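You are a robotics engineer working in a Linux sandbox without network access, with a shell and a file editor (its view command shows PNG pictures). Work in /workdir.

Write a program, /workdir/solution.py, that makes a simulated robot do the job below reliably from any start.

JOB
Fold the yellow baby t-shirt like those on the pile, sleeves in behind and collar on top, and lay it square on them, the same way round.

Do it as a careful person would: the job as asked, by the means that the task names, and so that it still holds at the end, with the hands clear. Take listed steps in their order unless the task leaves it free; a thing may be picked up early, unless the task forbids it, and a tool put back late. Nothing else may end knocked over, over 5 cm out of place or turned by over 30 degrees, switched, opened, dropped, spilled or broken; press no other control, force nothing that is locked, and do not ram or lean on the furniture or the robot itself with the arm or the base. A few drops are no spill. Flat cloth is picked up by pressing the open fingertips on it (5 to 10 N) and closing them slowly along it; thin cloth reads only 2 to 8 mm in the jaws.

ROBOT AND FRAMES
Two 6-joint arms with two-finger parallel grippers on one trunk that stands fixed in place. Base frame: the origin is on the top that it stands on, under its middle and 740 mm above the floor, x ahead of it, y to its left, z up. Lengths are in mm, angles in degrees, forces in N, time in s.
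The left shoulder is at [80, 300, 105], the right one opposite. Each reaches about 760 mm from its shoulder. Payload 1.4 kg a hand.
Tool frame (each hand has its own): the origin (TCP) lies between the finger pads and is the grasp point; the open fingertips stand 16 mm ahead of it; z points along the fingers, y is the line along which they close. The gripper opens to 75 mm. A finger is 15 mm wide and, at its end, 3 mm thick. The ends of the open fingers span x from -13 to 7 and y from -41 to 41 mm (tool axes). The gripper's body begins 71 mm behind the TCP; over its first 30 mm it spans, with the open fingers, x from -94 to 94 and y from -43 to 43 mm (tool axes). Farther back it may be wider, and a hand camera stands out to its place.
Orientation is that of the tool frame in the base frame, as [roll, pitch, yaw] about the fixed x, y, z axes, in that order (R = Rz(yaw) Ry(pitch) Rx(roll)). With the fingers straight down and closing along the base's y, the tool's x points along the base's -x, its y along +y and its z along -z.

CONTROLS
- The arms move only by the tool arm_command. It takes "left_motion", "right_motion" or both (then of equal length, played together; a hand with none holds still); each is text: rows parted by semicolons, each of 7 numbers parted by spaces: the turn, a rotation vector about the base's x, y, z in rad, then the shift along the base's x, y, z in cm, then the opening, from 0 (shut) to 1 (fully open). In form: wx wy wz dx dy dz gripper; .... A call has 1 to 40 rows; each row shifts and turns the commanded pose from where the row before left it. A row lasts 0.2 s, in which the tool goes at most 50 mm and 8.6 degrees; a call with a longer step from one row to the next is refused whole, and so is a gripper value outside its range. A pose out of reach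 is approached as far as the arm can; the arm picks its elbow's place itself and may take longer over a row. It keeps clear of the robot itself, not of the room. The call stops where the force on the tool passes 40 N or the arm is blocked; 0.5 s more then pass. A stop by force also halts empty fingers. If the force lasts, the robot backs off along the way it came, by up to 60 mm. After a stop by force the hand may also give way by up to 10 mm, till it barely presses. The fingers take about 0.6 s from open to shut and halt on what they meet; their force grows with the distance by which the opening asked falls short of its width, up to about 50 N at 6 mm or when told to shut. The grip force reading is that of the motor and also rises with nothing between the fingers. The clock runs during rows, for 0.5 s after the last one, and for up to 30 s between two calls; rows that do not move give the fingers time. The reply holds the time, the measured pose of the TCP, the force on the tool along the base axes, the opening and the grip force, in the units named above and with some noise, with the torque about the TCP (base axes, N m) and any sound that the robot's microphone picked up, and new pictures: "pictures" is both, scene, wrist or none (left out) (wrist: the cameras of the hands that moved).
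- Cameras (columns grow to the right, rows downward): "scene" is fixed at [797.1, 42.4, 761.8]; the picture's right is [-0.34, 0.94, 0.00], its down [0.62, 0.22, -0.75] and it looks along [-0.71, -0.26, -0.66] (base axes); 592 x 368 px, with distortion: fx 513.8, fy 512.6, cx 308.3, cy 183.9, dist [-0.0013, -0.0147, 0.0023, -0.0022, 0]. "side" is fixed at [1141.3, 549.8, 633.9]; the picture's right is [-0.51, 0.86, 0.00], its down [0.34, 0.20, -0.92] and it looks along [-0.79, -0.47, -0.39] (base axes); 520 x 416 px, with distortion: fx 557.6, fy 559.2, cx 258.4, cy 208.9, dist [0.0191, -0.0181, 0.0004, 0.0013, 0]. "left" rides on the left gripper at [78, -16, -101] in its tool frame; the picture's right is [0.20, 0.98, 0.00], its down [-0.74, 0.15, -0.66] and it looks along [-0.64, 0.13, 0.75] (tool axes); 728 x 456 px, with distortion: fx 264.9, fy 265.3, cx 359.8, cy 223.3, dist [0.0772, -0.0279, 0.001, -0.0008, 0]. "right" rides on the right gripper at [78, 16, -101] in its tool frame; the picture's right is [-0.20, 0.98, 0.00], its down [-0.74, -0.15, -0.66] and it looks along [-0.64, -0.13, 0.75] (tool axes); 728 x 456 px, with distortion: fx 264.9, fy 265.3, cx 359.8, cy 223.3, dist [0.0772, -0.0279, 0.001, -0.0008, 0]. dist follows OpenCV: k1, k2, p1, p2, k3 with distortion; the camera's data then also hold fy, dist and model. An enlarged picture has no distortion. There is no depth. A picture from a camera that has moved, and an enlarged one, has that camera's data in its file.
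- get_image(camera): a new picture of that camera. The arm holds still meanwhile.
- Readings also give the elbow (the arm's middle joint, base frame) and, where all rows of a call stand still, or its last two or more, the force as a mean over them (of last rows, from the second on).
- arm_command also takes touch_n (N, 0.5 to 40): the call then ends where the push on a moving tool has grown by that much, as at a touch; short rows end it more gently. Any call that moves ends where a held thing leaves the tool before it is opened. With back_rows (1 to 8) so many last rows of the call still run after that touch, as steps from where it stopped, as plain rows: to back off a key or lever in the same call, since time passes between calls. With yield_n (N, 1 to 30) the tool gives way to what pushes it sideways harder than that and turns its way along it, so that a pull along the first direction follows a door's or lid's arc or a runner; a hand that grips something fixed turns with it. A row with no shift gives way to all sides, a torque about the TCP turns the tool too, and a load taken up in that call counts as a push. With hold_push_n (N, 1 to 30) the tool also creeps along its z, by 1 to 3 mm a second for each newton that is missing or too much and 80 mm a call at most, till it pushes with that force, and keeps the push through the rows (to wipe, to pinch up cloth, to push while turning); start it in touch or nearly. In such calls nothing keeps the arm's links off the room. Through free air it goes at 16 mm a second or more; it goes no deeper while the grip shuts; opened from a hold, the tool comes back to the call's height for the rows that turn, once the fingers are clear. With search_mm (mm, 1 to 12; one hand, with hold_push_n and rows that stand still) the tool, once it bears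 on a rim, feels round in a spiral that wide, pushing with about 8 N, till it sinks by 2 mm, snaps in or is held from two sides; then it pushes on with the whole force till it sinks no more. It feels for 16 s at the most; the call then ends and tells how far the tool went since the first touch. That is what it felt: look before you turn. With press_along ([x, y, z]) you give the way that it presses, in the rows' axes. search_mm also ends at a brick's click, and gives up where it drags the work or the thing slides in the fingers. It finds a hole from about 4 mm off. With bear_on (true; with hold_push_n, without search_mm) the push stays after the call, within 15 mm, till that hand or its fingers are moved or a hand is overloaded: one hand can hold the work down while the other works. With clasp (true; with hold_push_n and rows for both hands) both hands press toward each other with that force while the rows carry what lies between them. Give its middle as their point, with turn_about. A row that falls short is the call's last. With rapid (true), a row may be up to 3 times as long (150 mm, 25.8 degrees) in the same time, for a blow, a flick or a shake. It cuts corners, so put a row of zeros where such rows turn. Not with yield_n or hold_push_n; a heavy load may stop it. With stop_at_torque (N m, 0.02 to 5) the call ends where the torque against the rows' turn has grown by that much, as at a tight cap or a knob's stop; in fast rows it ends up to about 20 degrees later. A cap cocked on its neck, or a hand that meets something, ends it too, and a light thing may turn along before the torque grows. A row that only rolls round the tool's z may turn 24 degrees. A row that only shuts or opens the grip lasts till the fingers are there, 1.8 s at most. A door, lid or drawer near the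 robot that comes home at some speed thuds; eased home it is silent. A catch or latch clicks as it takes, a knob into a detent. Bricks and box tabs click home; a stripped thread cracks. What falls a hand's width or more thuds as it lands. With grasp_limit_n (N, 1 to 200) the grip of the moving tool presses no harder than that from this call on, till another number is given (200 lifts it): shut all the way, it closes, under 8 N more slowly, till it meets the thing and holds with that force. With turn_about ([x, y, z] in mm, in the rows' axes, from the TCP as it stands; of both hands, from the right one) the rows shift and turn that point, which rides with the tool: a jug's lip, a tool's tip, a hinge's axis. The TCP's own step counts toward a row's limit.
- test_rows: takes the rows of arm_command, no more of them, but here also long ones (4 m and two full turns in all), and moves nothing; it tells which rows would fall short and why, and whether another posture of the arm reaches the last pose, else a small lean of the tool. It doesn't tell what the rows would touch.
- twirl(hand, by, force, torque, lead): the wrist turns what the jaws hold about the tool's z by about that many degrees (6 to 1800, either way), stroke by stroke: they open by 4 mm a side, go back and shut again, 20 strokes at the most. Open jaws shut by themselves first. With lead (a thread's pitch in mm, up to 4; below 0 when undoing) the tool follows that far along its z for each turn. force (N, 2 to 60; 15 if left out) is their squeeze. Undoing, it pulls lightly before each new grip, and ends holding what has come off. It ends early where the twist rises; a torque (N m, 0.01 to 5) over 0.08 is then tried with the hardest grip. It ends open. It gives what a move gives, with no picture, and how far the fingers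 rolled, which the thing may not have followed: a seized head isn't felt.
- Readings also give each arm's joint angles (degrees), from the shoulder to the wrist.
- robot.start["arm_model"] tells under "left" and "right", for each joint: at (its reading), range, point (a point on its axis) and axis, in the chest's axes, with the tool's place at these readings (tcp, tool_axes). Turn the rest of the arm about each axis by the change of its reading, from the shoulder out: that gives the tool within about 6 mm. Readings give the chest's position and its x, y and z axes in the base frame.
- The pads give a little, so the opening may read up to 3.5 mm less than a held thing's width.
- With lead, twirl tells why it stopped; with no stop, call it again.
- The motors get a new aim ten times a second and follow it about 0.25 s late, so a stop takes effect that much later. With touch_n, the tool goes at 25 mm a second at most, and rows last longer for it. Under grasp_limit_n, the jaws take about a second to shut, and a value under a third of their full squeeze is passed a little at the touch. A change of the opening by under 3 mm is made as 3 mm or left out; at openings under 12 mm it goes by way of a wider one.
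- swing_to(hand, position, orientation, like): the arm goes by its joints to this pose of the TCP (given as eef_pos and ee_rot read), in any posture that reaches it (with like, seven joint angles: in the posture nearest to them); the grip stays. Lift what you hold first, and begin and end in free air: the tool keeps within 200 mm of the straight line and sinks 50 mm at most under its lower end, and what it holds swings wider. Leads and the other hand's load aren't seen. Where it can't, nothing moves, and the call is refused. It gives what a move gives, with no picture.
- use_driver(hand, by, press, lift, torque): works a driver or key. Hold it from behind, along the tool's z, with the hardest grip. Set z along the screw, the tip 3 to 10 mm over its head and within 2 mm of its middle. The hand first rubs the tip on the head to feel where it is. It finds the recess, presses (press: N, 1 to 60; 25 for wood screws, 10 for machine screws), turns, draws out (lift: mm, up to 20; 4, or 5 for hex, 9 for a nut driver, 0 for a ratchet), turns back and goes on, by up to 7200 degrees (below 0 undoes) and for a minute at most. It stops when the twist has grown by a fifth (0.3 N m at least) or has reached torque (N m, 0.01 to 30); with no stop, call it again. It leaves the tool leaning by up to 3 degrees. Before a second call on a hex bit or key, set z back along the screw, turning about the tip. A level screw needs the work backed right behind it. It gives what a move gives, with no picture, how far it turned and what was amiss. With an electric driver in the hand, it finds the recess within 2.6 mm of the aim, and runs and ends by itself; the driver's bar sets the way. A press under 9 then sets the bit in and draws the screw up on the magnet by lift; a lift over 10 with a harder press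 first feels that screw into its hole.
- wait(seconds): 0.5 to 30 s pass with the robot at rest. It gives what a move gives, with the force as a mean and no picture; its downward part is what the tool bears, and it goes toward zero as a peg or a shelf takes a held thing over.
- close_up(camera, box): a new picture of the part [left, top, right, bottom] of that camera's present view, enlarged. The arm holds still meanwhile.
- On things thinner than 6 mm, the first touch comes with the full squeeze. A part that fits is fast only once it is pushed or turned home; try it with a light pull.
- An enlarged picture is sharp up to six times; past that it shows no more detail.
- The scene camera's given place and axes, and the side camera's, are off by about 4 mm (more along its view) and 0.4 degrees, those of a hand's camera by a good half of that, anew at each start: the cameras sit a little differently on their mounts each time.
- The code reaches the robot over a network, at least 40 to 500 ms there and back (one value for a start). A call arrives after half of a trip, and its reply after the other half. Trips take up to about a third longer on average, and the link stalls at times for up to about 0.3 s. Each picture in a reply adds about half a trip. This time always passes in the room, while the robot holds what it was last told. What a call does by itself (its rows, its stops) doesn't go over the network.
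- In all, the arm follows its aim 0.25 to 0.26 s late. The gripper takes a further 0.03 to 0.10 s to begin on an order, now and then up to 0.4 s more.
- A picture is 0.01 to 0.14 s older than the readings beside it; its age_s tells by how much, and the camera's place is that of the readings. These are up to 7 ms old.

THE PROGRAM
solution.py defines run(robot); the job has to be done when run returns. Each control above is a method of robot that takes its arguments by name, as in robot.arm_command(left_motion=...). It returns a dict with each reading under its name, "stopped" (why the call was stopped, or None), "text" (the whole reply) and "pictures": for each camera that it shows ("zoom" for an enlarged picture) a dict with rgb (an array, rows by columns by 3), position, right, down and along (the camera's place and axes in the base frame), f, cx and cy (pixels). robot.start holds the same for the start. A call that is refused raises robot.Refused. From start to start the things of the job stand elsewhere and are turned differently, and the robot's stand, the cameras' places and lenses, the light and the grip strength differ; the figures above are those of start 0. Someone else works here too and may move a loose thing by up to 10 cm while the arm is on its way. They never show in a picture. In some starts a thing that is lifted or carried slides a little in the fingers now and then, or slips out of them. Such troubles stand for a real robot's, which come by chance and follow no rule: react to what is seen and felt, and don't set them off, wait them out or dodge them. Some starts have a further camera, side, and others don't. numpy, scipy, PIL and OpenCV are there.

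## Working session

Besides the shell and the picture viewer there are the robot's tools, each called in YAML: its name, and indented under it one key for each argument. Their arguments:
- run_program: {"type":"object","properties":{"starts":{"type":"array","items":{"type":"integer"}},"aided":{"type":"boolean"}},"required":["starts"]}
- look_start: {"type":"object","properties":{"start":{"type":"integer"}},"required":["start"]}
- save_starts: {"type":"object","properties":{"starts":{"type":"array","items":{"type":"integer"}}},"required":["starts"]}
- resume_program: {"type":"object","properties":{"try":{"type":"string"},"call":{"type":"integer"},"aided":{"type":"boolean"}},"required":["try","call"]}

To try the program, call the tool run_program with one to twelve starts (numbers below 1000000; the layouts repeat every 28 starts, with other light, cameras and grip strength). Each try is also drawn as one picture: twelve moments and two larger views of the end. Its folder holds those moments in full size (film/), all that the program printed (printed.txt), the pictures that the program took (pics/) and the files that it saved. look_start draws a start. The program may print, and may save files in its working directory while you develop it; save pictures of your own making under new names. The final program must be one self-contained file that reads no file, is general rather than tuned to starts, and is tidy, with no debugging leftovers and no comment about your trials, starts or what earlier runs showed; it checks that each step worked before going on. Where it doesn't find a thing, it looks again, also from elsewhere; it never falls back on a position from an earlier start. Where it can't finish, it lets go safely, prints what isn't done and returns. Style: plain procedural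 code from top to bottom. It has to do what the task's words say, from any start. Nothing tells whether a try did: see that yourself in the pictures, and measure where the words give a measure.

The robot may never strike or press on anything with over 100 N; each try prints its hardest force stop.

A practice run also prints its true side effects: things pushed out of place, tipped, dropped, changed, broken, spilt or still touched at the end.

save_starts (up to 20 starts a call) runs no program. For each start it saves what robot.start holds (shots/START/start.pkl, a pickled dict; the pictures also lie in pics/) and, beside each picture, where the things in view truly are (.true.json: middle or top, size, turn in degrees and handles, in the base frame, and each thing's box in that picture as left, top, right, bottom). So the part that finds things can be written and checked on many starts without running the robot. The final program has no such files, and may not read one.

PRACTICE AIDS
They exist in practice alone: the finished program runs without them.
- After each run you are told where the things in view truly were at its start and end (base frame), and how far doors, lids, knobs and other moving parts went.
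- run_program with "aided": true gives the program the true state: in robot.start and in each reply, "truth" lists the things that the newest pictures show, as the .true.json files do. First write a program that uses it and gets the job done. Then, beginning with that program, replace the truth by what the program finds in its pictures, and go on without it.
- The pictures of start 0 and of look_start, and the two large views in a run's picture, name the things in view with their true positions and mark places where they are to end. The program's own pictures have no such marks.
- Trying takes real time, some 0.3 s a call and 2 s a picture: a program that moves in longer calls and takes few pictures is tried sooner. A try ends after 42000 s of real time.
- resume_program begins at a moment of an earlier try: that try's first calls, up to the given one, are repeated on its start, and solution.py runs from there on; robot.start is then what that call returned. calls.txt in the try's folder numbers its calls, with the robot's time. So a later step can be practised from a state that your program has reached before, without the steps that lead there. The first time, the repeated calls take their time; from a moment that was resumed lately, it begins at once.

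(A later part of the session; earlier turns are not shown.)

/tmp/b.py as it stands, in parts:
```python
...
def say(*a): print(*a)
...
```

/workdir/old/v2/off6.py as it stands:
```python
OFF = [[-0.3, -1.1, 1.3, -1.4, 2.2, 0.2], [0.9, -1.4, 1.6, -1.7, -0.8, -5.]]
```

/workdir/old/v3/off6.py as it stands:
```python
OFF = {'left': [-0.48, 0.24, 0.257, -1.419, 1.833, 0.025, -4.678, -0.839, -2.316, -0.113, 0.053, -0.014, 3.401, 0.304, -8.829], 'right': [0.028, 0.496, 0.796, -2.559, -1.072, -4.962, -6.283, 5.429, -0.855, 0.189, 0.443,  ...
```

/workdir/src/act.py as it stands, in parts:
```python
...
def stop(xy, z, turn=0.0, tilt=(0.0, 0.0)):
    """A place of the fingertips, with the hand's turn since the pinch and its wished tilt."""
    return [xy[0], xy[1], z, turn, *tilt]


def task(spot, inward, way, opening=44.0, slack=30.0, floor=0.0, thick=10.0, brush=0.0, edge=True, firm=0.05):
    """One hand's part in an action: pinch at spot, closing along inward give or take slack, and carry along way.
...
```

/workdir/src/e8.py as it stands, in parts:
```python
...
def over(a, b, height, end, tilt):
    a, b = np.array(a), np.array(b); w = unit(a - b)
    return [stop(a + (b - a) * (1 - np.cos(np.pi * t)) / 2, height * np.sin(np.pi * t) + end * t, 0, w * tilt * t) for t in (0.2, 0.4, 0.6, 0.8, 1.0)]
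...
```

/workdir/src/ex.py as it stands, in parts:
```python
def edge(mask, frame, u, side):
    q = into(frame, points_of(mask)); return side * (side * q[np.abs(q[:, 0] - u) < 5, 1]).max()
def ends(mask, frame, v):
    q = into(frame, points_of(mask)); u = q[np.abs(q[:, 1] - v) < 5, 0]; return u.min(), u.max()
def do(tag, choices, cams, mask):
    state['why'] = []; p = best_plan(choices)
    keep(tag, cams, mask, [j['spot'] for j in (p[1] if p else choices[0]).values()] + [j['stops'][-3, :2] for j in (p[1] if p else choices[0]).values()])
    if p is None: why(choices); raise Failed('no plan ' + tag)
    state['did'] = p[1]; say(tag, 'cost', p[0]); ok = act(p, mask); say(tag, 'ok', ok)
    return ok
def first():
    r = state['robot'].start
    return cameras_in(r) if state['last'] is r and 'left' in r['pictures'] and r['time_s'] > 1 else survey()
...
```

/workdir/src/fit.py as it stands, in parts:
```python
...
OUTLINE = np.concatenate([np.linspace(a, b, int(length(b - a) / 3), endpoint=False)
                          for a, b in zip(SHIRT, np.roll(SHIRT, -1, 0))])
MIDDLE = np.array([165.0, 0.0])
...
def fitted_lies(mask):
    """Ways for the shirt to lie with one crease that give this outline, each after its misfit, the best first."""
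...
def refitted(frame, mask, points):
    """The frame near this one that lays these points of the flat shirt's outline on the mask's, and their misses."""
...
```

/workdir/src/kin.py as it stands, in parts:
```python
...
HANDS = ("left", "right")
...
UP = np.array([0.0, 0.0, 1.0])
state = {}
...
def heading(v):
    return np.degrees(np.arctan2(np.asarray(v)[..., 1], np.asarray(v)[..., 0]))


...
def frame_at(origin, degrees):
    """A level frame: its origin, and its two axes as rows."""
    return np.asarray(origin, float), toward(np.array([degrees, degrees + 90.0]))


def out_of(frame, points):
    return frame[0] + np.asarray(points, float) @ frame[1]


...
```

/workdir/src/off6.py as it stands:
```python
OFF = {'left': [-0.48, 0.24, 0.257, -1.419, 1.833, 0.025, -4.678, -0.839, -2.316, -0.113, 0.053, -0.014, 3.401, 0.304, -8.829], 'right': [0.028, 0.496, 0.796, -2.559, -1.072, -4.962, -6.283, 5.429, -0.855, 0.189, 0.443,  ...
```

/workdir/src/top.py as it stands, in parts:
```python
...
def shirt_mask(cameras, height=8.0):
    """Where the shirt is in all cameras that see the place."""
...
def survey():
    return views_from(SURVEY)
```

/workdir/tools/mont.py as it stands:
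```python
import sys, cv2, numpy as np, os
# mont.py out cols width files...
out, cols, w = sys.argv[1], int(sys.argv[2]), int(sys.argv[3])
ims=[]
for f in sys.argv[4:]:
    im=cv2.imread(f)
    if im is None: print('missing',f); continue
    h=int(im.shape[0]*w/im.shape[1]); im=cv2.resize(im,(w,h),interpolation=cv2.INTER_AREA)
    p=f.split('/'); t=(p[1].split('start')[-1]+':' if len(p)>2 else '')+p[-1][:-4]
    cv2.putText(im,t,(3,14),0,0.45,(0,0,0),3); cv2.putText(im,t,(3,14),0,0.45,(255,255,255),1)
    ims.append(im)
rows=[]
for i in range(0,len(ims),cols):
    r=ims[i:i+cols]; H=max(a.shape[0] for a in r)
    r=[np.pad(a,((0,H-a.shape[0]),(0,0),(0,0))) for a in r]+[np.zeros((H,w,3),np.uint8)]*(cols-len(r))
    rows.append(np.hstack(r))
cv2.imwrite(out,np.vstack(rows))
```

```bash
cd /workdir && cat src/vis.py src/top.py src/fit.py src/e11.py; cat tools/lg.sh tools/sv.py build.sh
```

```text
# ---------------------------------------------------------------- cameras

def camera_from(picture, hand=None, reply=None):
    """A picture with its camera's data; a hand's camera is put where the calibrated arm holds it."""
    left, _, right = np.linalg.svd(np.array([picture["right"], picture["down"], picture["along"]], float))
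    f = float(picture["f"])
    camera = dict(rgb=picture["rgb"], position=np.array(picture["position"], float), axes=left @ right, hand=hand,
                  lens=np.array([[f, 0, picture["cx"]], [0, picture.get("fy", f), picture["cy"]], [0, 0, 1.0]]),
                  dist=np.array(picture.get("dist", np.zeros(5)), float))
    if hand:
        p, axes = reading(hand, reply)
        true_p, true_axes = pose(hand, reply)
        errors = state["errors"][hand]
        turn = true_axes @ Rotation.from_rotvec(errors[CAMERA_TURN], degrees=True).as_matrix() @ axes.T
        camera.update(position=true_p + true_axes @ (axes.T @ (camera["position"] - p) + errors[CAMERA_SHIFT]),
                      axes=camera["axes"] @ turn.T, tool=(true_p, true_axes), opening=(reply or state["last"])[hand + "_width"])
    return camera


def look(name):
    return camera_from(state["robot"].get_image(camera=name)["pictures"][name], name if name in HANDS else None)


def project(camera, points):
    local = (np.asarray(points, float) - camera["position"]) @ camera["axes"].T
    depth = np.maximum(local[..., 2], 1e-3)
    x, y = local[..., 0] / depth, local[..., 1] / depth
    k1, k2, p1, p2 = camera["dist"][:4]
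    r2 = x * x + y * y
    scale = 1 + k1 * r2 + k2 * r2 * r2
    lens = camera["lens"]
    u = lens[0, 0] * (x * scale + 2 * p1 * x * y + p2 * (r2 + 2 * x * x)) + lens[0, 2]
    v = lens[1, 1] * (y * scale + p1 * (r2 + 2 * y * y) + 2 * p2 * x * y) + lens[1, 2]
    return np.where(((depth > 1) & (r2 < 3.0))[..., None], np.stack([u, v], -1), -1e4)


def rays(camera, pixels):
    flat = cv2.undistortPointsIter(np.asarray(pixels, float).reshape(-1, 1, 2), camera["lens"], camera["dist"],
                                   None, None, (cv2.TERM_CRITERIA_COUNT, 30, 0)).reshape(-1, 2)
    ways = np.c_[flat, np.ones(len(flat))] @ camera["axes"]
    return ways / np.linalg.norm(ways, axis=1, keepdims=True)


def own_hand_mask(camera):
    """The pixels in which a hand's camera sees its own gripper."""
    mask = np.zeros(camera["rgb"].shape[:2], np.uint8)
    if camera["hand"]:
        p, axes = camera["tool"]
        half = camera["opening"] / 2.0
        parts = [[(x, y, -62.0) for x in (-90.0, 4.0) for y in (-56.0 - half / 3, 56.0 + half / 3)]
                 + [(x, y, -90.0) for x in (-20.0, 2.0) for y in (-50.0, 50.0)]]
        for side in (-1.0, 1.0):
            parts.append([(x, side * (half + y), z) for x, y, z in
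                          ((9, -1, 18), (9, 4, 18), (-14, -1, 18), (-14, 4, 18), (10, -1, -55), (10, 32, -55),
                           (-60, -1, -70), (-60, 32, -70), (10, 9, -8))])
        for part in parts:
            pixels = project(camera, p + np.array(part) @ axes.T)
            cv2.fillConvexPoly(mask, cv2.convexHull(pixels[pixels[:, 0] > -5e3].astype(np.int32)), 1)
    return mask > 0


def cameras_in(reply):
    return [camera_from(picture, name if name in HANDS else None, reply) for name, picture in reply["pictures"].items()]


def views_from(goals):
    """The hands' pictures at these joint angles. At rest in free air the readings also refine the commanded poses."""
    swing(goals, rest=2, pictures="wrist")
    for hand, (p, axes) in state["aim"].items():
        state["aim"][hand] = p - lag(hand) / 2, Rotation.from_rotvec(turn_between(axes, reading(hand)[1]) / 2).as_matrix() @ axes
    return cameras_in(state["last"])


def disc(radius):
    return cv2.getStructuringElement(cv2.MORPH_ELLIPSE, (2 * radius + 1, 2 * radius + 1))


# ---------------------------------------------------------------- calibration on the holes in the arms' base plates

HOLES = np.array([[(60.0 + x, middle + y, 2.0) for x in (-20, 20) for y in (-20, 20)] for middle in (-370, -230, 230, 370)])
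PLATE_VIEWS = np.array([(20, -14, 105, 84, -31, -63), (10, 13, 78, 91, -41, -76), (11, -20, 115, 83, 34, 73),
                        (-35, 2, 96, 87, -40, 19), (-41, -9, 89, 81, -4, 25), (-60, -30, 102, 61, -23, 35),
                        (-69, -33, 117, 44, 4, 43), (-55, -12, 108, 84, 38, 75), (-70, -24, 97, 90, 2, 95),
                        (-65, -19, 39, 92, 7, 65)], float)


def holes_in(camera, square):
    """The pixels of a square of four bright holes, or None."""
    corner = square.mean(0) - [85.0, 85.0, 0.0]
    pixels = project(camera, corner + np.stack(np.indices((171, 171, 1)), -1)[:, :, 0]).astype(np.float32)
    light = np.log(camera["rgb"].mean(2, dtype=np.float32) + 5.0)
    light = cv2.GaussianBlur(cv2.remap(light, pixels, None, cv2.INTER_LINEAR, borderValue=9.0), (0, 0), 1.2)
    contrast = light - cv2.dilate(light, disc(7) - np.pad(disc(6), 1))
    dots = []
    for i, j in np.argwhere(((contrast > 0.06) & (light == cv2.dilate(light, disc(4))))[4:-4, 4:-4]):
        dot = np.maximum(light[i:i + 9, j:j + 9] - (light - 0.6 * contrast)[i + 4, j + 4], 0.0)
        dots.append(corner + at(np.add(ndimage.center_of_mass(dot), (i, j)), 0.0))
    dots = np.array(dots)
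    for dot in dots:
        found = dots[length((square - square[0] + dot)[:, None] - dots).argmin(1)]
        if length(found - found.mean(0) - square + square.mean(0)).max() < 5.0:
            return project(camera, found)
    return None


def calibrate():
    """Finds each arm's errors; tells whether they explain the pictures."""
    replies = []
    for q in PLATE_VIEWS:
        views_from({hand: q * [SIDE[hand], 1, 1, 1, SIDE[hand], SIDE[hand]] for hand in HANDS})
        replies.append(state["last"])

    def misses(shares, hand, seen):
        state["errors"][hand] = shares * USUAL_ERRORS
        return np.concatenate([(project(camera_from(reply["pictures"][hand], hand, reply), square) - pixels).ravel() / 0.7
                               for reply, square, pixels in seen] + [shares])

    good = True
    for hand in HANDS:
        for tolerance in (4.0, 1.5):
            seen = [(reply, square, holes_in(camera_from(reply["pictures"][hand], hand, reply), square))
                    for reply in replies for square in HOLES]
            seen = [sight for sight in seen if sight[2] is not None]
            fit = least_squares(misses, state["errors"][hand] / USUAL_ERRORS, args=(hand, seen), loss="soft_l1", f_scale=tolerance)
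            left = misses(fit.x, hand, seen)
        say("calibrated", hand, len(seen), np.median(np.abs(left)), np.abs(left).max(), state["errors"][hand].round(2).tolist())
        good &= len(seen) >= 4 and np.median(np.abs(left)) < 1.5
    return good

# ---------------------------------------------------------------- the table seen from above

CORNER = np.array([-60.0, -740.0])  # cell (0, 0) of the top view; a cell is 1 mm, rows run along x
CELLS = (700, 1200)
SURVEY = {"left": np.array([-27.0, 7.0, 33.0, 88.0, -30.0, -105.0]),
          "right": np.array([-6.0, -9.0, 63.0, 88.0, 52.0, 88.0])}


def cell(xy):
    return tuple(np.clip(np.round(np.asarray(xy)[..., :2] - CORNER).astype(int), 0, np.array(CELLS) - 1).T)


def points_of(mask):
    return np.argwhere(mask) + CORNER


def grown(mask, radius):
    change = cv2.dilate if radius > 0 else cv2.erode
    return change(mask.astype(np.uint8), disc(abs(radius))) > 0


def largest(mask):
    labels, count = ndimage.label(mask)
    return labels == 1 + np.argmax(np.bincount(labels.ravel())[1:]) if count else mask


def robot_mask(camera):
    """The pixels in which the arms or the mast may hide the table."""
    mask = own_hand_mask(camera).astype(np.uint8)
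    groups = [(np.linspace([0, 0, 20], [0, 0, 800], 40), np.r_[48, 45, 42, 35, np.full(36, 26.0)])]
    for hand in HANDS:
        centres, radii = arm_balls(hand, joints(hand))
        count = 14 if hand == camera["hand"] else None
        groups.append((centres[:count], np.clip(radii[:count], 26.0, 44.0)))
    around = np.array([toward(a) for a in range(0, 360, 30)])
    for centres, radii in groups:
        for centre, radius in zip(centres, radii):
            way = unit(centre - camera["position"])
            across = unit(np.cross(way, [0.3, 0.5, 0.8]))
            rim = project(camera, centre + radius * around @ np.array([across, np.cross(way, across)]))
            if (rim[:, 0] > -5e3).all():
                cv2.fillConvexPoly(mask, rim.astype(np.int32), 1)
    return mask > 0


def top_view(camera, height=6.0):
    """The picture drawn onto a level plane, its colours as multiples of the table's grey, and what is seen of it."""
    if "hidden" not in camera:
        camera["hidden"] = robot_mask(camera)
    grid = np.stack([*np.meshgrid(CORNER[0] + np.arange(0, CELLS[0], 4) + 1.5, CORNER[1] + np.arange(0, CELLS[1], 4) + 1.5,
                                  indexing="ij"), np.full((CELLS[0] // 4, CELLS[1] // 4), height)], -1)
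    pixels = cv2.resize(project(camera, grid).astype(np.float32), CELLS[::-1])
    rgb = cv2.remap(camera["rgb"], pixels, None, cv2.INTER_LINEAR).astype(np.float32) + 1.0
    clear = np.pad(~camera["hidden"][3:-3, 3:-3], 3).astype(np.uint8)
    seen = cv2.remap(clear, pixels, None, cv2.INTER_NEAREST) > 0
    if "grey" not in camera:
        (x0, y0), (x1, y1) = cell([100, -600]), cell([400, 350])
        sample = rgb[x0:x1:4, y0:y1:4][seen[x0:x1:4, y0:y1:4]]
        if len(sample) < 50:
            return rgb, seen & False
        warmth = np.log(sample[:, 1] / sample[:, 2])
        camera["grey"] = np.median(sample[warmth < np.percentile(warmth, 15) + 0.08], axis=0)
    return rgb / camera["grey"], seen


def is_yellow(rgb):
    return (rgb[..., 1] > 1.52 * rgb[..., 2]) & (rgb[..., 0] > 1.05 * rgb[..., 1]) & (rgb[..., 0] > 0.12)


def cloth_in(camera, height):
    """The shirt's cells in a camera's top view, with its print, and the cells that the camera sees."""
    rgb, seen = top_view(camera, height)
    return ndimage.binary_fill_holes(grown(grown(is_yellow(rgb) & seen, 3), -3)) & seen, seen


def best_shift(mask, found, weight, toll):
    """The shift of mask that makes it most like found where weight is set, and the share that still differs."""
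    search = 24
    (x0, y0), (x1, y1) = np.argwhere(weight).min(0), np.argwhere(weight).max(0) + 1
    around = np.pad(mask, search)[x0:x1 + 2 * search, y0:y1 + 2 * search].astype(np.float32)
    found, weight = found[x0:x1, y0:y1].astype(np.float32), weight[x0:x1, y0:y1].astype(np.float32)
    differ = cv2.matchTemplate(around, weight * (1 - 2 * found), cv2.TM_CCORR) + (weight * found).sum()
    shifts = search - np.stack(np.indices(differ.shape), -1)
    best = np.unravel_index(np.argmin(differ + toll * length(shifts)), differ.shape)
    return shifts[best].astype(float), differ[best] / weight.sum()


def shirt_mask(cameras, height=8.0):
    """Where the shirt is in all cameras that see the place."""
    some, every = np.zeros(CELLS, bool), np.ones(CELLS, bool)
    for camera in cameras:
        cloth, seen = cloth_in(camera, height)
        some |= cloth
        every &= cloth | ~seen
    return largest(grown(grown(some & every, -2), 2))


def survey():
    return views_from(SURVEY)


# ---------------------------------------------------------------- the shirt's shape

# A flat t-shirt as (u, v): u runs from the hem to the collar, v from the middle to the side.
HALF_SHIRT = [(0.0, 122.0), (195.0, 119.0), (195.0, 162.0), (250.0, 190.0), (295.0, 103.0), (325.0, 43.0), (315.0, 15.0)]
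SHIRT = np.array(HALF_SHIRT + [(u, -v) for u, v in HALF_SHIRT[::-1]])
OUTLINE = np.concatenate([np.linspace(a, b, int(length(b - a) / 3), endpoint=False)
                          for a, b in zip(SHIRT, np.roll(SHIRT, -1, 0))])
MIDDLE = np.array([165.0, 0.0])
CHEST = np.array([205.0, 0.0])
LOOP = 10.0  # the cloth that goes into the bend of a fold


def beyond(lie, points):
    """How far points of the flat shirt are beyond the crease of a lie: (x, y, turn, crease's direction and distance)."""
    return (points - MIDDLE) @ toward(lie[3]) - lie[4]


def placed(lie, points):
    """Where points of the flat shirt are on the table."""
    over = beyond(lie, points)
    back = np.maximum(over, 0.0) + np.maximum(over - LOOP, 0.0)
    return out_of(frame_at(lie[:2], lie[2]), points - MIDDLE - back[..., None] * toward(lie[3]))


def layers(lie, corner=CORNER, cells=CELLS, step=1.0):
    """The cells covered by the part before the crease, and those covered by the part beyond it."""
    outline, over = (placed(lie, OUTLINE) - corner)[:, ::-1] / step, beyond(lie, OUTLINE) > 0
    parts = np.zeros((2, *cells), np.uint8)
    for part, points in zip(parts, (outline[~over], outline[over])):
        if len(points):
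            cv2.fillPoly(part, [np.round(8 * points).astype(np.int32)], 1, shift=3)
    return parts > 0


def rings(mask):
    """The middle of a coarse mask, and the spectra of circles about it."""
    middle = np.argwhere(mask).mean(0)
    polar = cv2.warpPolar(np.pad(mask, 60).astype(np.float32), (60, 90), middle[::-1] + 60, 60, cv2.INTER_LINEAR)
    return middle, np.fft.rfft(polar * np.sqrt(np.arange(60) * np.pi / 45), axis=0)


def fitted_lies(mask):
    """Ways for the shirt to lie with one crease that give this outline, each after its misfit, the best first."""
    corner = np.round(points_of(mask).mean(0)) - 300.0
    x, y = (corner - CORNER + 300).astype(int)
    seen = np.pad(mask, 300)[x:x + 600:2, y:y + 600:2]
    middle, spectra = rings(seen[::2, ::2])
    guesses = []
    for crease in itertools.product(np.arange(0.0, 360.0, 12.0), np.arange(0.0, 215.0, 14.0)):
        shape = layers(np.r_[0.0, 0.0, 0.0, crease], -300.0, (150, 150), 4.0).any(0)
        centre, own = rings(shape)
        shared = np.fft.irfft((spectra * own.conj()).sum(1))
        turn = -4.0 * shared.argmax()
        origin = out_of(frame_at(corner + 4 * middle, turn), 300.0 - 4 * centre)
        guesses.append((shape.sum() - 2 * shared.max(), np.r_[origin, turn, crease]))

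    def misfit(lie):
        return (layers(lie, corner, seen.shape, 2.0).any(0) ^ seen).sum() / seen.sum()

    tried, fits = [], []
    for _, lie in sorted(guesses, key=lambda guess: guess[0]):
        if len(tried) < 10 and all(length(placed(lie, SHIRT) - placed(other, SHIRT)).max() > 70.0 for other in tried):
            tried.append(lie)
            simplex = lie + np.vstack([np.zeros(5), np.diag([8.0, 8.0, 4.0, 6.0, 10.0])])
            fit = minimize(misfit, lie, method="Nelder-Mead", options=dict(initial_simplex=simplex, xatol=0.5, fatol=1e-3))
            fits.append((fit.fun, fit.x))
    return sorted(fits, key=lambda fit: fit[0])


def refitted(frame, mask, points):
    """The frame near this one that lays these points of the flat shirt's outline on the mask's, and their misses."""
    depth = ndimage.gaussian_filter(ndimage.distance_transform_edt(~mask) - ndimage.distance_transform_edt(mask), 1.5)

    def misses(x):
        return ndimage.map_coordinates(depth, (out_of(frame_at(x[:2], x[2]), points) - CORNER).T, order=1, mode="nearest")

    x = np.r_[frame[0], heading(frame[1][0])]
    for scale in (12.0, 4.0):
        x = least_squares(misses, x, loss="cauchy", f_scale=scale).x
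    return frame_at(x[:2], x[2]), misses(x)

def edge(mask, frame, u, side):
    q = into(frame, points_of(mask)); return side * (side * q[np.abs(q[:, 0] - u) < 5, 1]).max()
def ends(mask, frame, v):
    q = into(frame, points_of(mask)); u = q[np.abs(q[:, 1] - v) < 5, 0]; return u.min(), u.max()
def do(tag, choices, cams, mask):
    p = best_plan(choices)
    keep(tag, cams, mask, [j['spot'] for j in (p[1] if p else choices[0]).values()] + [j['way'][-3, :2] for j in (p[1] if p else choices[0]).values()])
    if p is None: why(choices); raise Failed('no plan ' + tag)
    state['did'] = p[1]; say(tag, 'cost', p[0]); ok = act(p, mask); say(tag, 'ok', ok)
    return ok
def hem_spots(mask):
    c = np.array(state['truth']['own_corners'])[:2, :2]; a = heading(c[1] - c[0]) + 90
    f = frame_at(c.mean(0), a if toward(a) @ (points_of(mask).mean(0) - c.mean(0)) > 0 else a + 180); spots = []
    for side in (1, -1):
        v = edge(mask, f, 22, side) - 22 * side; spots.append(out_of(f, (ends(mask, f, v)[0] + 22, v)))
    return spots, f[1][0]
def turn_hem():
    cams = survey(); mask = shirt_mask(cams); cs, w = hem_spots(mask); cs.sort(key=lambda c: -c[1]); jobs = {}
    mid = (cs[0] + cs[1]) / 2; a0 = heading(cs[0] - cs[1]); a1 = 180.0
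    for h, p in zip(HANDS, cs):
        S = lambda c, t, z, tilt=(0, 0): stop(np.array(c) + SIDE[h] * 100 * toward(a0 + (a1 - a0) * t), z, (a1 - a0) * t, tilt)
        way = [S(mid, 0, 80), S((mid + (290, -130)) / 2, 0.1, 200), S((290, -130), 0.35, 320), S((290, -130), 0.7, 335), S((290, -150), 1, 335), S((290, -150), 1, 290), S((290, -130), 1, 180), S((290, -80), 1, 80, (0, -10)), S((290, -30), 1, 25, (0, -20)), S((290, 10), 1, 8, (0, -30))]
        jobs[h] = task(p, w + unit(mid - p), way, slack=50.0, brush=10.0)
    return do('turn', [jobs], cams, mask)
def hem_spread(x0, yc):
    cams = survey(); mask = shirt_mask(cams); cs, w = hem_spots(mask); cs.sort(key=lambda c: -c[0]); jobs = {}
    mid = (cs[0] + cs[1]) / 2; a0 = heading(cs[0] - cs[1]); a1 = 90.0
    for h, p in zip(HANDS, cs):
        S = lambda c, t, z, tilt=0: stop(np.array(c) + SIDE[h] * 100 * toward(a0 + (a1 - a0) * t), z, (a1 - a0) * t, (tilt, 0))
        way = [S(mid, 0, 80), S((mid + (290, yc)) / 2, 0.05, 200), S((300, yc), 0.3, 320), S((330, yc), 0.7, 340), S((x0 + 250, yc), 1, 345), S((x0 + 330, yc), 1, 340), S((x0 + 330, yc), 1, 345), S((x0 + 310, yc), 1, 290),
               S((x0 + 250, yc), 1, 220), S((x0 + 180, yc), 1, 150), S((x0 + 110, yc), 1, 80, 10), S((x0 + 60, yc), 1, 30, 20), S((x0 + 22, yc), 1, 8, 30)]
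        jobs[h] = task(p, w + unit(mid - p), way, slack=50.0, brush=10.0)
    return do('hem', [jobs], cams, mask)
def side_fold(side, pull):
    cams = survey(); mask = shirt_mask(cams); U, V = OUTLINE.T; firm = (U > 30) & (np.abs(V) < 125)
    if side > 0:
        lie = fitted_lies(mask)[0][1]; state['f'] = frame_at(out_of(frame_at(lie[:2], lie[2]), -MIDDLE), lie[2])
    else: firm &= V < 45
    f, miss = refitted(state['f'], mask, OUTLINE[firm]); w = side * f[1][1]; q = into(f, points_of(mask))
    say('frame', f[0], heading(f[1][0]), 'miss', np.percentile(miss, [10, 50, 90]), 'edges', [[int(edge(mask, f, u, s)) for u in (25, 100, 170, 240, 290)] for s in (1, -1)], 'hem', [int(ends(mask, f, v)[0]) for v in (-90, -40, 20)])
    up = q[q[:, 0] > 170]; tip = up[up[:, 1] * side > (up[:, 1] * side).max() - 30].mean(0); u0 = ends(mask, f, side * 95)[0] + 26
    S = lambda u, a, z, t=0: stop(out_of(f, (u, side * (a + pull))), z, 0, w * t); e = side * edge(mask, f, tip[0], side) - 22; c = 85; d = e - c
    hem = [S(u0, 94, 25), S(u0, 84, 40), S(u0, 70, 54), S(u0, 54, 50, 10), S(u0, 44, 36, 25), S(u0, 54, 14, 35)]
    cuff = [S(tip[0], e - 4, 25), S(tip[0], e - 22, 50), S(tip[0], c + 10, d + 15), S(tip[0] + 2, c - 0.45 * d, 0.85 * d + 13, 10), S(tip[0] + 4, c - d + 8, 45, 25), S(tip[0] + 4, c - d + 6, 20, 35)]
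    parts = [task(out_of(f, (u, edge(mask, f, u, side) - side * 22)), -w, way) for u, way in ((u0, hem), (tip[0], cuff))]
    ok = do('side', [dict(zip(HANDS, parts)), dict(zip(HANDS, parts[::-1]))], cams, mask)
    state['f'] = (f[0] + w * pull * ok, f[1]); return ok
def half_fold(slide):
    cams = survey(); mask = shirt_mask(cams); f = state['f']; jobs = {}; q = into(f, points_of(mask)); top = q[:, 0].max()
    say('top', top, 'edges', [[int(edge(mask, f, u, s)) for u in (25, 100, 170, 240, 290)] for s in (1, -1)])
    mids = [(edge(mask, f, u, 1) + edge(mask, f, u, -1)) / 2 for u in (q[:, 0].min() + 25, top - 60)]
    for h in HANDS:
        v = mids[0] + SIDE[h] * 52; u = ends(mask, f, v - SIDE[h] * 12)[0]; a = u + 24; b = top - slide - 46; r = (top - 46 - a) / 2; c = b - r
        S = lambda x, z, t, tilt: stop(out_of(f, (x, v + (mids[1] - mids[0]) * t)), z, 0, -f[1][0] * tilt)
        way = [S(a + 5, 60, 0, 0), S(a + 0.25 * (c - a), 0.85 * r, 0.3, 0), S(c, 0.92 * r, 0.6, 5), S(c + 0.55 * r, 0.72 * r, 0.9, 15), S(c + 0.88 * r, 0.42 * r, 1, 25), S(b, 24, 1, 35)]
        jobs[h] = task(out_of(f, (a, v)), f[1][0], way, 48.0, thick=18.0)
    return do('half', [jobs], cams, mask)
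def transfer():
    cams = survey(); mask = shirt_mask(cams, 18.0); f = state['f']; q = into(f, points_of(mask)); top = q[:, 0].max(); mid = (edge(mask, f, top - 55, 1) + edge(mask, f, top - 55, -1)) / 2
    if np.ptp(q[:, 0]) > 200: raise Failed('long')
    t = state['true pile']; P = frame_at(t['centre'][:2], t['yaw'] - 90); T = wrap(t['yaw'] - 90 - heading(f[1][0])); u = ends(mask, f, mid)[1]
    A = lambda a, z: stop(out_of(f, (u - a, mid)), z); B = lambda a, z, t=0: stop(out_of(P, (a, 0)), z, T, P[1][0] * t)
    way = [A(40, 60), A(75, 130), A(120, 205), B(95, 205), B(90, 175), B(50, 160), B(10, 130, 15), B(-25, 95, 35), B(-48, 62, 50)]
    job = task(out_of(f, (u - 36, mid)), -f[1][0], way, 60.0, 15.0, thick=28.0)
    return do('transfer', [{h: job} for h in HANDS], cams, mask)
def run(robot):
    begin(robot); note(robot.start); state['push'] = 9.0
    state['errors'] = {h: np.array(OFF[h]) for h in HANDS}
    try:
        for step, *args in [(side_fold, 1, 80.0), (side_fold, -1, 0.0), (half_fold, 40.0), (transfer,)]:
            state['peek'] = step is transfer
            if not (step(*args) or step(*args) or step(*args)): raise Failed('slip')
    except Failed as e: print(e)
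    cams = survey(); keep('end', cams, shirt_mask(cams)); truth('side'); truth('scene')
    print('real', int(time.time() - T0))
#!/bin/bash
sed -e 's/real[0-9]* //' -e "s/{'rapid': True}//" -e "s/{'hold_push_n': [0-9.]*}/PUSH/" -e "s/'own_corners': //" -e 's/  */ /g' -e 's/\[ /[/g' /workdir/runs/$1/log.txt | cut -c1-${2:-190}
"""sv.py run: side views cropped about the cloth, held wrist views, top views"""
import sys,glob,cv2,numpy as np
d='/workdir/runs/'+sys.argv[1]; T=[]
for f in sorted(glob.glob(d+'/pics/*_side.png'))+[d+'/pics/'+n+'.png' for n in sys.argv[2:]]:
    im=cv2.imread(f); g=im.astype(float)+1
    if 'side' in f or 'scene' in f:
        m=(g[...,1]>1.9*g[...,0])&(g[...,2]>1.05*g[...,1])&(g[...,2]>70); y,x=np.median(np.argwhere(m),0).astype(int); x=np.clip(x,120,im.shape[1]-120); y=np.clip(y,90,im.shape[0]-90); im=im[y-90:y+90,x-120:x+120]
    else: im=im[40:400,120:600]
    T.append(cv2.resize(im,(480,360),interpolation=cv2.INTER_CUBIC))
for f in sorted(glob.glob(d+'/top*.png'))[-1:]: T.append(cv2.resize(cv2.imread(f)[60:480,:560],(480,360)))
while len(T)%3: T.append(0*T[0])
cv2.imwrite('/workdir/view/a.png',np.vstack([np.hstack(T[i:i+3]) for i in range(0,len(T),3)]))
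#!/bin/bash
# build.sh part... : solution.py = library + parts
cd /workdir; (cd src; cat kin.py mot.py vis.py top.py fit.py act.py dbg.py "$@") > solution.py
```

resume_program:
  try: "021_start6"
  call: 64
  aided: true

```text
start 6: the program ran to its end; ended at 207 s after 13 calls; force stops 0; side effects: none; picture: runs/034_start6/film.png
truly, at the start (base frame, mm): baby t-shirt middle [324.0, -192.0, 28.0], its own corners (two of the hem, then the upper outer ends) [[347.0, -171.0, 1.0], [314.0, -150.0, 1.0], [268.0, -218.0, 1.0], [384.0, -113.0, 24.0]], the middle of its top edge [387.0, -243.0, 8.0], 25% lying open; folded baby t-shirt middle [275.0, 166.0, 30.0], turned 95.0 degrees; folded baby t-shirt middle [279.0, 164.0, 10.0], turned 92.0 degrees
truly, at the end (base frame, mm): baby t-shirt middle [242.0, 164.0, 53.0], its own corners (two of the hem, then the upper outer ends) [[149.0, 113.0, 16.0], [166.0, 199.0, 15.0], [201.0, 210.0, 83.0], [227.0, 174.0, 57.0]], the middle of its top edge [295.0, 161.0, 76.0], 25% lying open
real 166
```

```bash
cd /workdir; R=$(ls runs|tail -1); tools/lg.sh $R; python3 tools/sv.py $R
```

```text
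KEPT 1 z area 44278 {'top_z': 44.0, [[159, -85, 14], [162, -35, 16], [395, 8, 26], [412, -32, 8]], 'lies_open': 0.5, 'neck': [483, -65, 3]}
z cost 20.052621490783732
 t187.2 n10 l [429 19 102] lag[0 3 -4] F[-4 4 -2] w49.6 | r [421 -131 99] lag[1 -2 -2] F[1 1 2] w50.4 
close look left [428.2 -3.1] [-1. 3.] 0.0
close look right [424.2 -108.8] [-8. 1.] 0.03
 t188.6 n2 l [424 22 48] lag[4 1 -1] F[5 -4 1] w49.6 | r [417 -133 48] lag[5 0 -2] F[1 0 0] w50.4 
 t189.7 n2 l [429 21 7] lag[3 2 -5] F[-1 0 2] w49.6 | r [424 -134 4] lag[2 0 -2] F[0 0 2] w50.4 
 inner finger off left [0.2 -1. ] along [-0. -1. -0.]
 inner finger off right [1.4 0.1] along [0.1 1. 0. ]
 t192.8 n12 l [433 1 -1] lag[-1 0 -5] F[-4 5 10] w3.5 | r [426 -114 -3] lag[1 1 -5] F[-2 -3 12] w4.6 {'hold_push_n': 9.0, 'press_along': [0, 0, -1]} 
 t197.6 n20 l [286 224 246] lag[4 -1 4] F[0 -1 1] w3.4 | r [304 106 245] lag[-4 5 4] F[-2 -3 -3] w4.2 
TRUTH peek {'centre': [252, 169, 151], 'top_z': 274.0, [[153, 129, 10], [168, 191, 17], [260, 225, 260], [285, 173, 220]], 'lies_open': 0.27, 'neck': [349, 179, 237]}
 t199.4 n4 l [356 225 174] lag[3 4 6] F[-1 0 -2] w3.4 | r [368 116 177] lag[1 2 2] F[-4 -4 -4] w4.2 
TRUTH peek {'centre': [297, 172, 100], 'top_z': 201.0, [[151, 123, 14], [165, 199, 16], [333, 226, 191], [352, 178, 147]], 'lies_open': 0.37, 'neck': [416, 184, 159]}
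 t201.6 n6 l [233 213 65] lag[4 6 4] F[0 0 2] w3.4 | r [242 101 63] lag[5 7 6] F[1 3 0] w4.2 
TRUTH peek {'centre': [242, 166, 52], 'top_z': 93.0, [[150, 115, 16], [166, 198, 18], [213, 213, 81], [228, 171, 59]], 'lies_open': 0.24, 'neck': [294, 165, 77]}
 t203.6 n5 l [204 205 122] lag[-7 10 3] F[0 1 -2] w24.3 | r [208 111 123] lag[-1 -6 2] F[0 0 -1] w24.2 
z ok True
 t206.3 n10 l [348 8 433] lag[-3 4 2] F[-4 1 -4] w0.0 | r [353 -157 389] lag[-6 1 1] F[0 0 -2] w0.0 
KEPT 2 end area 21643 {'top_z': 101.0, [[149, 113, 16], [166, 199, 15], [201, 210, 83], [227, 174, 57]], 'lies_open': 0.25, 'neck': [295, 161, 76]}
TRUTH {'centre': [242, 164, 53], 'top_z': 101.0, [[149, 113, 16], [166, 199, 15], [201, 210, 83], [227, 174, 57]], 'lies_open': 0.25, 'neck': [295, 161, 76]}
```

View /workdir/view/a.png

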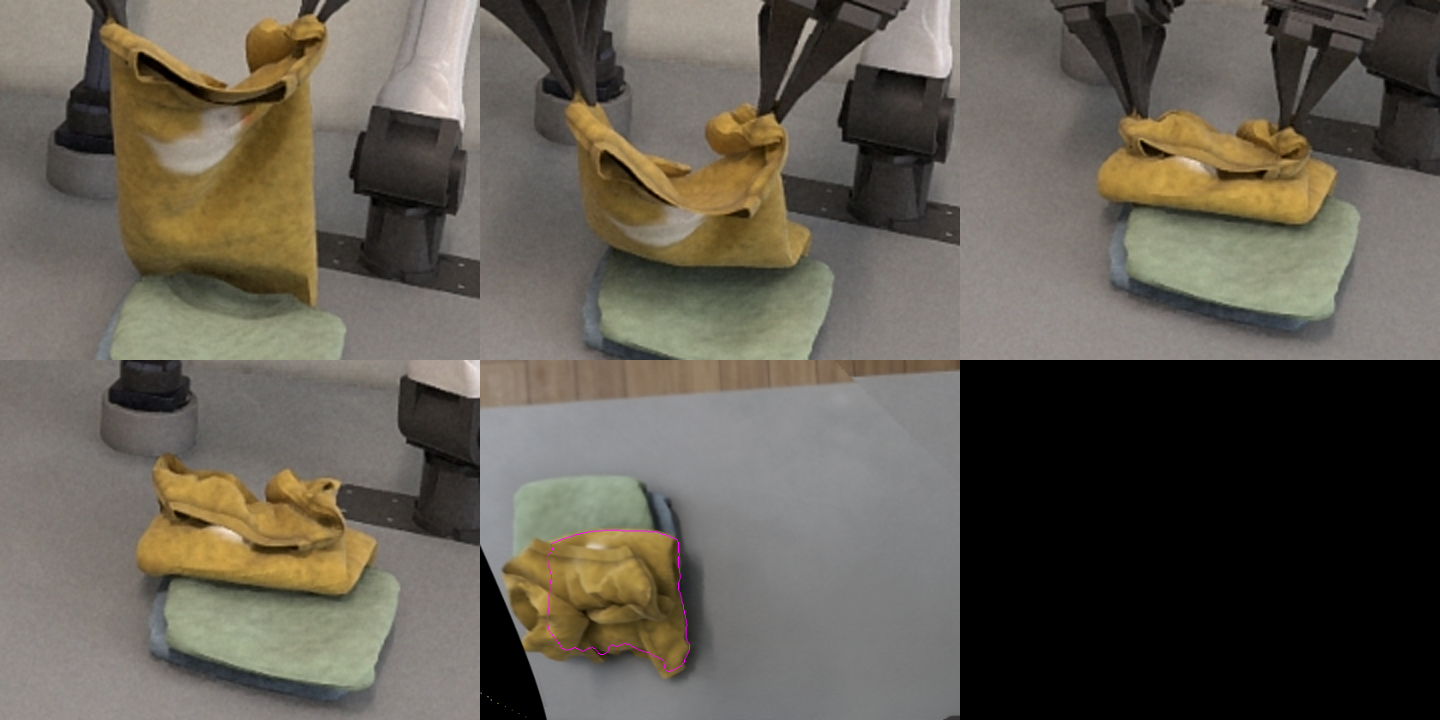

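View /workdir/runs/034_start6/film.png

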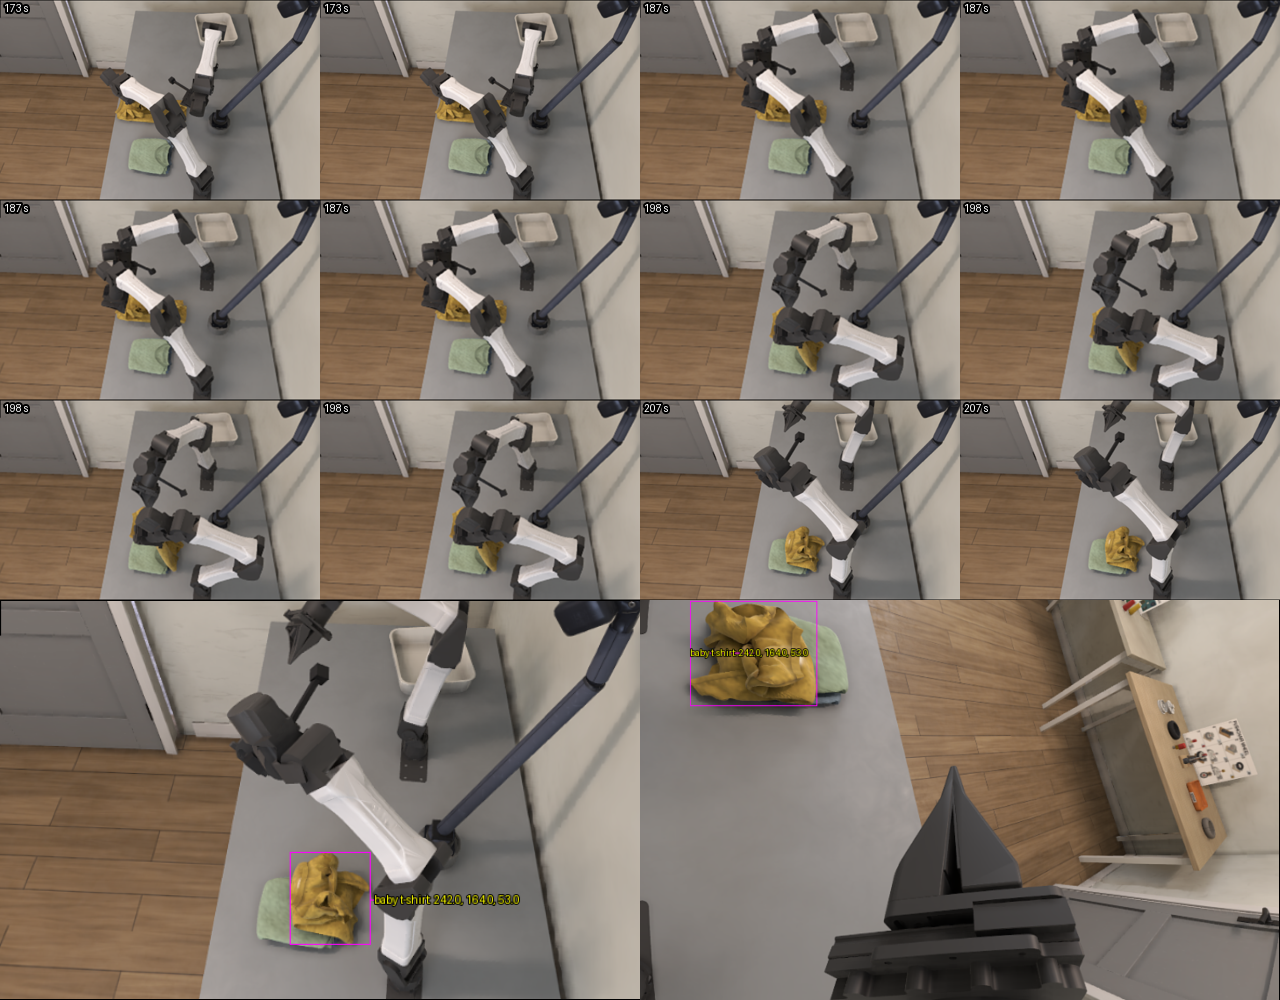

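```bash
cd /workdir
ls runs/020_start6; cut -c1-100 runs/020_start6/calls.txt | sed -n 36,56p; grep KEPT runs/020_start6/log.txt | cut -c1-250; python3 tools/mont.py view/a.png 3 500 runs/020_start6/top0[123]*.png
```

```text
calls.txt
film
film.png
log.txt
pics
printed.txt
replies.txt
solution.py
top01_turn.pkl
top01_turn.png
top02_hem.pkl
top02_hem.png
top03_side.pkl
top03_side.png
top04_side.pkl
top04_side.png
top05_half.pkl
top05_half.png
top06_half.pkl
top06_half.png
top07_half.pkl
top07_half.png
top08_transfer.pkl
top08_transfer.png
top09_end.pkl
top09_end.png
36 79.3 s arm_command
37 83.0 s arm_command
38 85.0 s arm_command
39 88.9 s arm_command
40 90.3 s arm_command
41 91.5 s arm_command
42 93.7 s arm_command
43 102.2 s arm_command
44 106.3 s arm_command
45 112.0 s arm_command
46 113.5 s arm_command
47 114.6 s arm_command
48 116.9 s arm_command
49 125.8 s arm_command
50 128.6 s arm_command
51 133.4 s arm_command
52 140.7 s arm_command
53 142.1 s arm_command
54 143.2 s arm_command
55 146.0 s arm_command
56 149.9 s arm_command
KEPT 1 turn area 59785 {'top_z': 32.0, 'own_corners': [[384, -15, 10], [374, -267, 12], [208, -335, 15], [196, 47, 1]], 'lies_open': 0.65, 'neck': [252, -151, 6]}
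KEPT 2 hem area 51095 {'top_z': 53.0, 'own_corners': [[189, 8, 9], [402, 17, 4], [397, -122, 1], [110, -110, 2]], 'lies_open': 0.56, 'neck': [271, -164, 2]}
KEPT 3 side area 78854 {'top_z': 32.0, 'own_corners': [[168, -193, 5], [158, 20, 2], [382, 44, 1], [380, -242, 1]], 'lies_open': 0.84, 'neck': [472, -108, 2]}
KEPT 4 side area 63561 {'top_z': 49.0, 'own_corners': [[145, -120, 2], [159, -30, 16], [386, -11, 35], [355, -202, 1]], 'lies_open': 0.69, 'neck': [470, -50, 2]}
KEPT 5 half area 41710 {'top_z': 40.0, 'own_corners': [[147, -55, 18], [166, -53, 8], [386, -39, 23], [371, -100, 27]], 'lies_open': 0.47, 'neck': [472, -52, 2]}
KEPT 6 half area 40185 {'top_z': 40.0, 'own_corners': [[156, -50, 17], [172, -49, 10], [386, -39, 23], [371, -100, 27]], 'lies_open': 0.46, 'neck': [472, -51, 2]}
KEPT 7 half area 39626 {'top_z': 40.0, 'own_corners': [[154, -54, 17], [173, -47, 11], [386, -39, 23], [371, -99, 27]], 'lies_open': 0.45, 'neck': [472, -51, 2]}
KEPT 8 transfer area 24135 {'top_z': 62.0, 'own_corners': [[299, 32, 25], [364, -25, 55], [386, -42, 18], [370, -100, 26]], 'lies_open': 0.3, 'neck': [472, -52, 2]}
KEPT 9 end area 31336 {'top_z': 83.0, 'own_corners': [[344, -29, 2], [323, 44, 11], [263, 109, 39], [370, 47, 51]], 'lies_open': 0.32, 'neck': [263, 193, 52]}
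```

View /workdir/view/a.png

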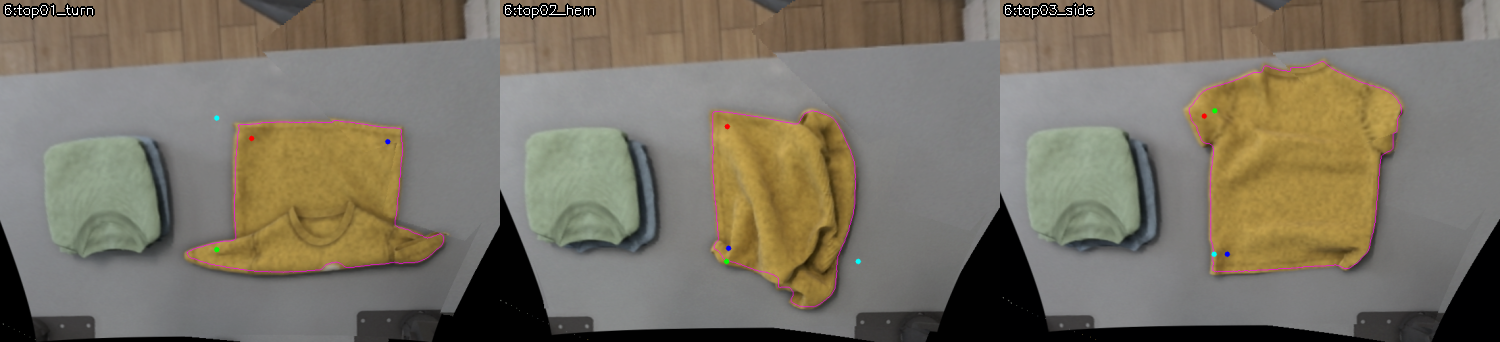

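```bash
cd /workdir; cat /tmp/b.py; cat > src/e17.py <<'E'

def tuck(side, cams):
    mask = shirt_mask(cams); U, V = OUTLINE.T; firm = (U > 30) & (np.abs(V) < 125); state['peek'] = True
    if side > 0:
        lie = fitted_lies(mask)[0][1]; state['f'] = frame_at(out_of(frame_at(lie[:2], lie[2]), -MIDDLE), lie[2])
    else: firm &= V < 45
    f, miss = refitted(state['f'], mask, OUTLINE[firm]); w = side * f[1][1]; state['f'] = f
    say('frame', f[0], heading(f[1][0]), 'miss', np.percentile(miss, [10, 50, 90]), 'edges', [[int(edge(mask, f, u, s)) for u in (25, 100, 170, 240, 290)] for s in (1, -1)])
    lo, hi = ends(mask, f, side * 60)[0] + 25, 272.0; parts = []
    for u, k in ((lo, 0.8), (hi, 1.0)):
        S = lambda a, z, t: stop(out_of(f, (u, side * (60 - a * k))), 8 + (z - 8) * k, 0, -w * t)
        way = [S(45, 55, 0), S(105, 115, 10), S(105, 95, 20), S(60, 65, 30), S(20, 35, 40), S(-2, 12, 40)]
        parts.append(task(out_of(f, (u, side * 60)), -w, way))
    return do('tuck', [dict(zip(HANDS, parts)), dict(zip(HANDS, parts[::-1]))], cams, mask)
def steps():
    tuck(1, first()) or tuck(1, survey())
    tuck(-1, survey()) or tuck(-1, survey())
E
./build.sh off6.py ex.py e17.py; python3 /tmp/b.py 020_start6/top03_side.pkl 'steps()'
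```

```text
exec(open('/workdir/solution.py').read())
import sys,os; os.chdir('/tmp/mock')
def say(*a): print(*a)
state['errors']={h:np.array(OFF[h]) for h in HANDS}
D=pickle.load(open('/workdir/runs/'+sys.argv[1],'rb')); survey=lambda:D['cameras']; state['truth']=D['truth']; state['f']=frame_at((150.3,-50),-2.2)
state['true pile']=dict(centre=[275,166,30],yaw=95)
def act(p,m):
    for h,(P,A) in p[2].items(): print(h); print(np.c_[P+A@FINGERTIPS,np.degrees(np.arcsin(A[:,:2,2])),heading(-A[:,:,0]),room_for(h,P,A)[0].min(1)].round())
exec(sys.argv[2])Traceback (most recent call last):
  File "/tmp/b.py", line 9, in <module>
    exec(sys.argv[2])
    ~~~~^^^^^^^^^^^^^
  File "<string>", line 1, in <module>
  File "<string>", line 864, in steps
  File "<string>", line 839, in first
KeyError: 'robot'
```

```bash
cd /workdir; sed -i 's/survey=lambda:D/first=survey=lambda:D/' /tmp/b.py; cp /tmp/b.py tools/b.py; python3 tools/b.py 020_start6/top03_side.pkl 'tuck(1,first());tuck(-1,first())'
```

```text
frame [ 149.3 -104.1] 0.2440810433745508 miss [-13.5  -2.4   4.3] edges [[120, 122, 121, 153, 126], [-108, -129, -135, -165, -137]]
KEPT 1 tuck area 78854 {'top_z': 32.0, 'own_corners': [[168, -193, 5], [158, 20, 2], [382, 44, 1], [380, -242, 1]], 'lies_open': 0.84, 'neck': [472, -108, 2]}
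tuck cost 10.146601083415486
left
[[ 182.  -22.   77.    4.   -2. -179.   13.]
 [ 182.  -22.   26.    4.   -2. -179.   13.]
 [ 182.  -22.    2.    4.   -2. -179.    8.]
 [ 182.  -80.   47.    5.   -4. -179.   15.]
 [ 182. -128.   95.    5.  -14. -179.   14.]
 [ 182. -128.   79.    5.  -20. -178.   15.]
 [ 182.  -92.   55.    4.  -27. -178.   13.]
 [ 182.  -60.   31.    3.  -32. -178.   10.]
 [ 182.  -42.   13.    3.  -35. -178.    8.]
 [ 182.  -34.   23.    3.  -35. -178.   10.]
 [ 182.   -2.   68.    3.  -36. -178.    8.]]
right
[[ 423.  -21.   78.   14.   -3.   -4.    7.]
 [ 423.  -21.   27.   14.   -3.   -4.   20.]
 [ 423.  -21.    3.   14.   -3.   -4.   25.]
 [ 421.  -88.   58.   15.   -4.   -4.   21.]
 [ 422. -148.  119.   19.   -8.   -4.   16.]
 [ 422. -148.   99.   22.  -16.   -3.   18.]
 [ 421. -103.   70.   25.  -23.   -2.   16.]
 [ 421.  -63.   41.   28.  -28.    1.   14.]
 [ 421.  -41.   19.   34.  -27.    4.    9.]
 [ 421.  -33.   29.   35.  -27.    5.   14.]
 [ 421.   -1.   74.   37.  -25.    6.    6.]]
tuck ok None
frame [ 151.8 -100.5] -6.1406217000010495 miss [-5.4 -0.3  8.6] edges [[120, 132, 135, 178, 113], [-100, -121, -119, -139, -130]]
KEPT 2 tuck area 78854 {'top_z': 32.0, 'own_corners': [[168, -193, 5], [158, 20, 2], [382, 44, 1], [380, -242, 1]], 'lies_open': 0.84, 'neck': [472, -108, 2]}
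tuck cost 61.08877782564309
left
[[ 405. -209.   82.   38.  -21.  -28.    6.]
 [ 406. -209.   31.   38.  -17.  -27.    6.]
 [ 406. -209.    7.   38.  -15.  -27.    6.]
 [ 421. -145.   62.   37.  -14.  -25.   17.]
 [ 427.  -85.  121.   34.   -6.  -14.    6.]
 [ 427.  -85.  101.   34.   -2.   -3.    6.]
 [ 422. -130.   71.   37.   -3.    4.    6.]
 [ 418. -169.   42.   41.   -5.   13.    6.]
 [ 416. -191.   19.   44.   -8.   20.   13.]
 [ 415. -199.   29.   44.   -9.   20.   11.]
 [ 411. -231.   74.   46.  -15.   21.    6.]]
right
[[ 188. -187.   80.   27.   -0.   -6.   10.]
 [ 188. -187.   29.   26.   -1.   -6.    6.]
 [ 188. -187.    5.   26.   -1.   -6.    8.]
 [ 194. -129.   50.   25.    1.   -7.   28.]
 [ 199.  -82.   97.   22.    8.   -8.   25.]
 [ 199.  -82.   81.   19.   15.   -9.   31.]
 [ 196. -117.   57.   17.   22.  -10.   27.]
 [ 192. -149.   32.   15.   26.  -11.   13.]
 [ 190. -167.   13.   12.   25.  -13.    7.]
 [ 189. -175.   23.   12.   24.  -13.    6.]
 [ 186. -206.   68.    8.   25.  -11.    5.]]
tuck ok None
```

```bash
cd /workdir; python3 - <<'E'
s=open('src/e17.py').read()
s=s.replace("    else: firm &= V < 45\n","").replace("OUTLINE[firm]);","np.minimum(OUTLINE[firm], [999, 999 if side > 0 else 82]));")
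open('src/e17.py','w').write(s)
E
./build.sh off6.py ex.py e17.py
```

```text
(no output)
```

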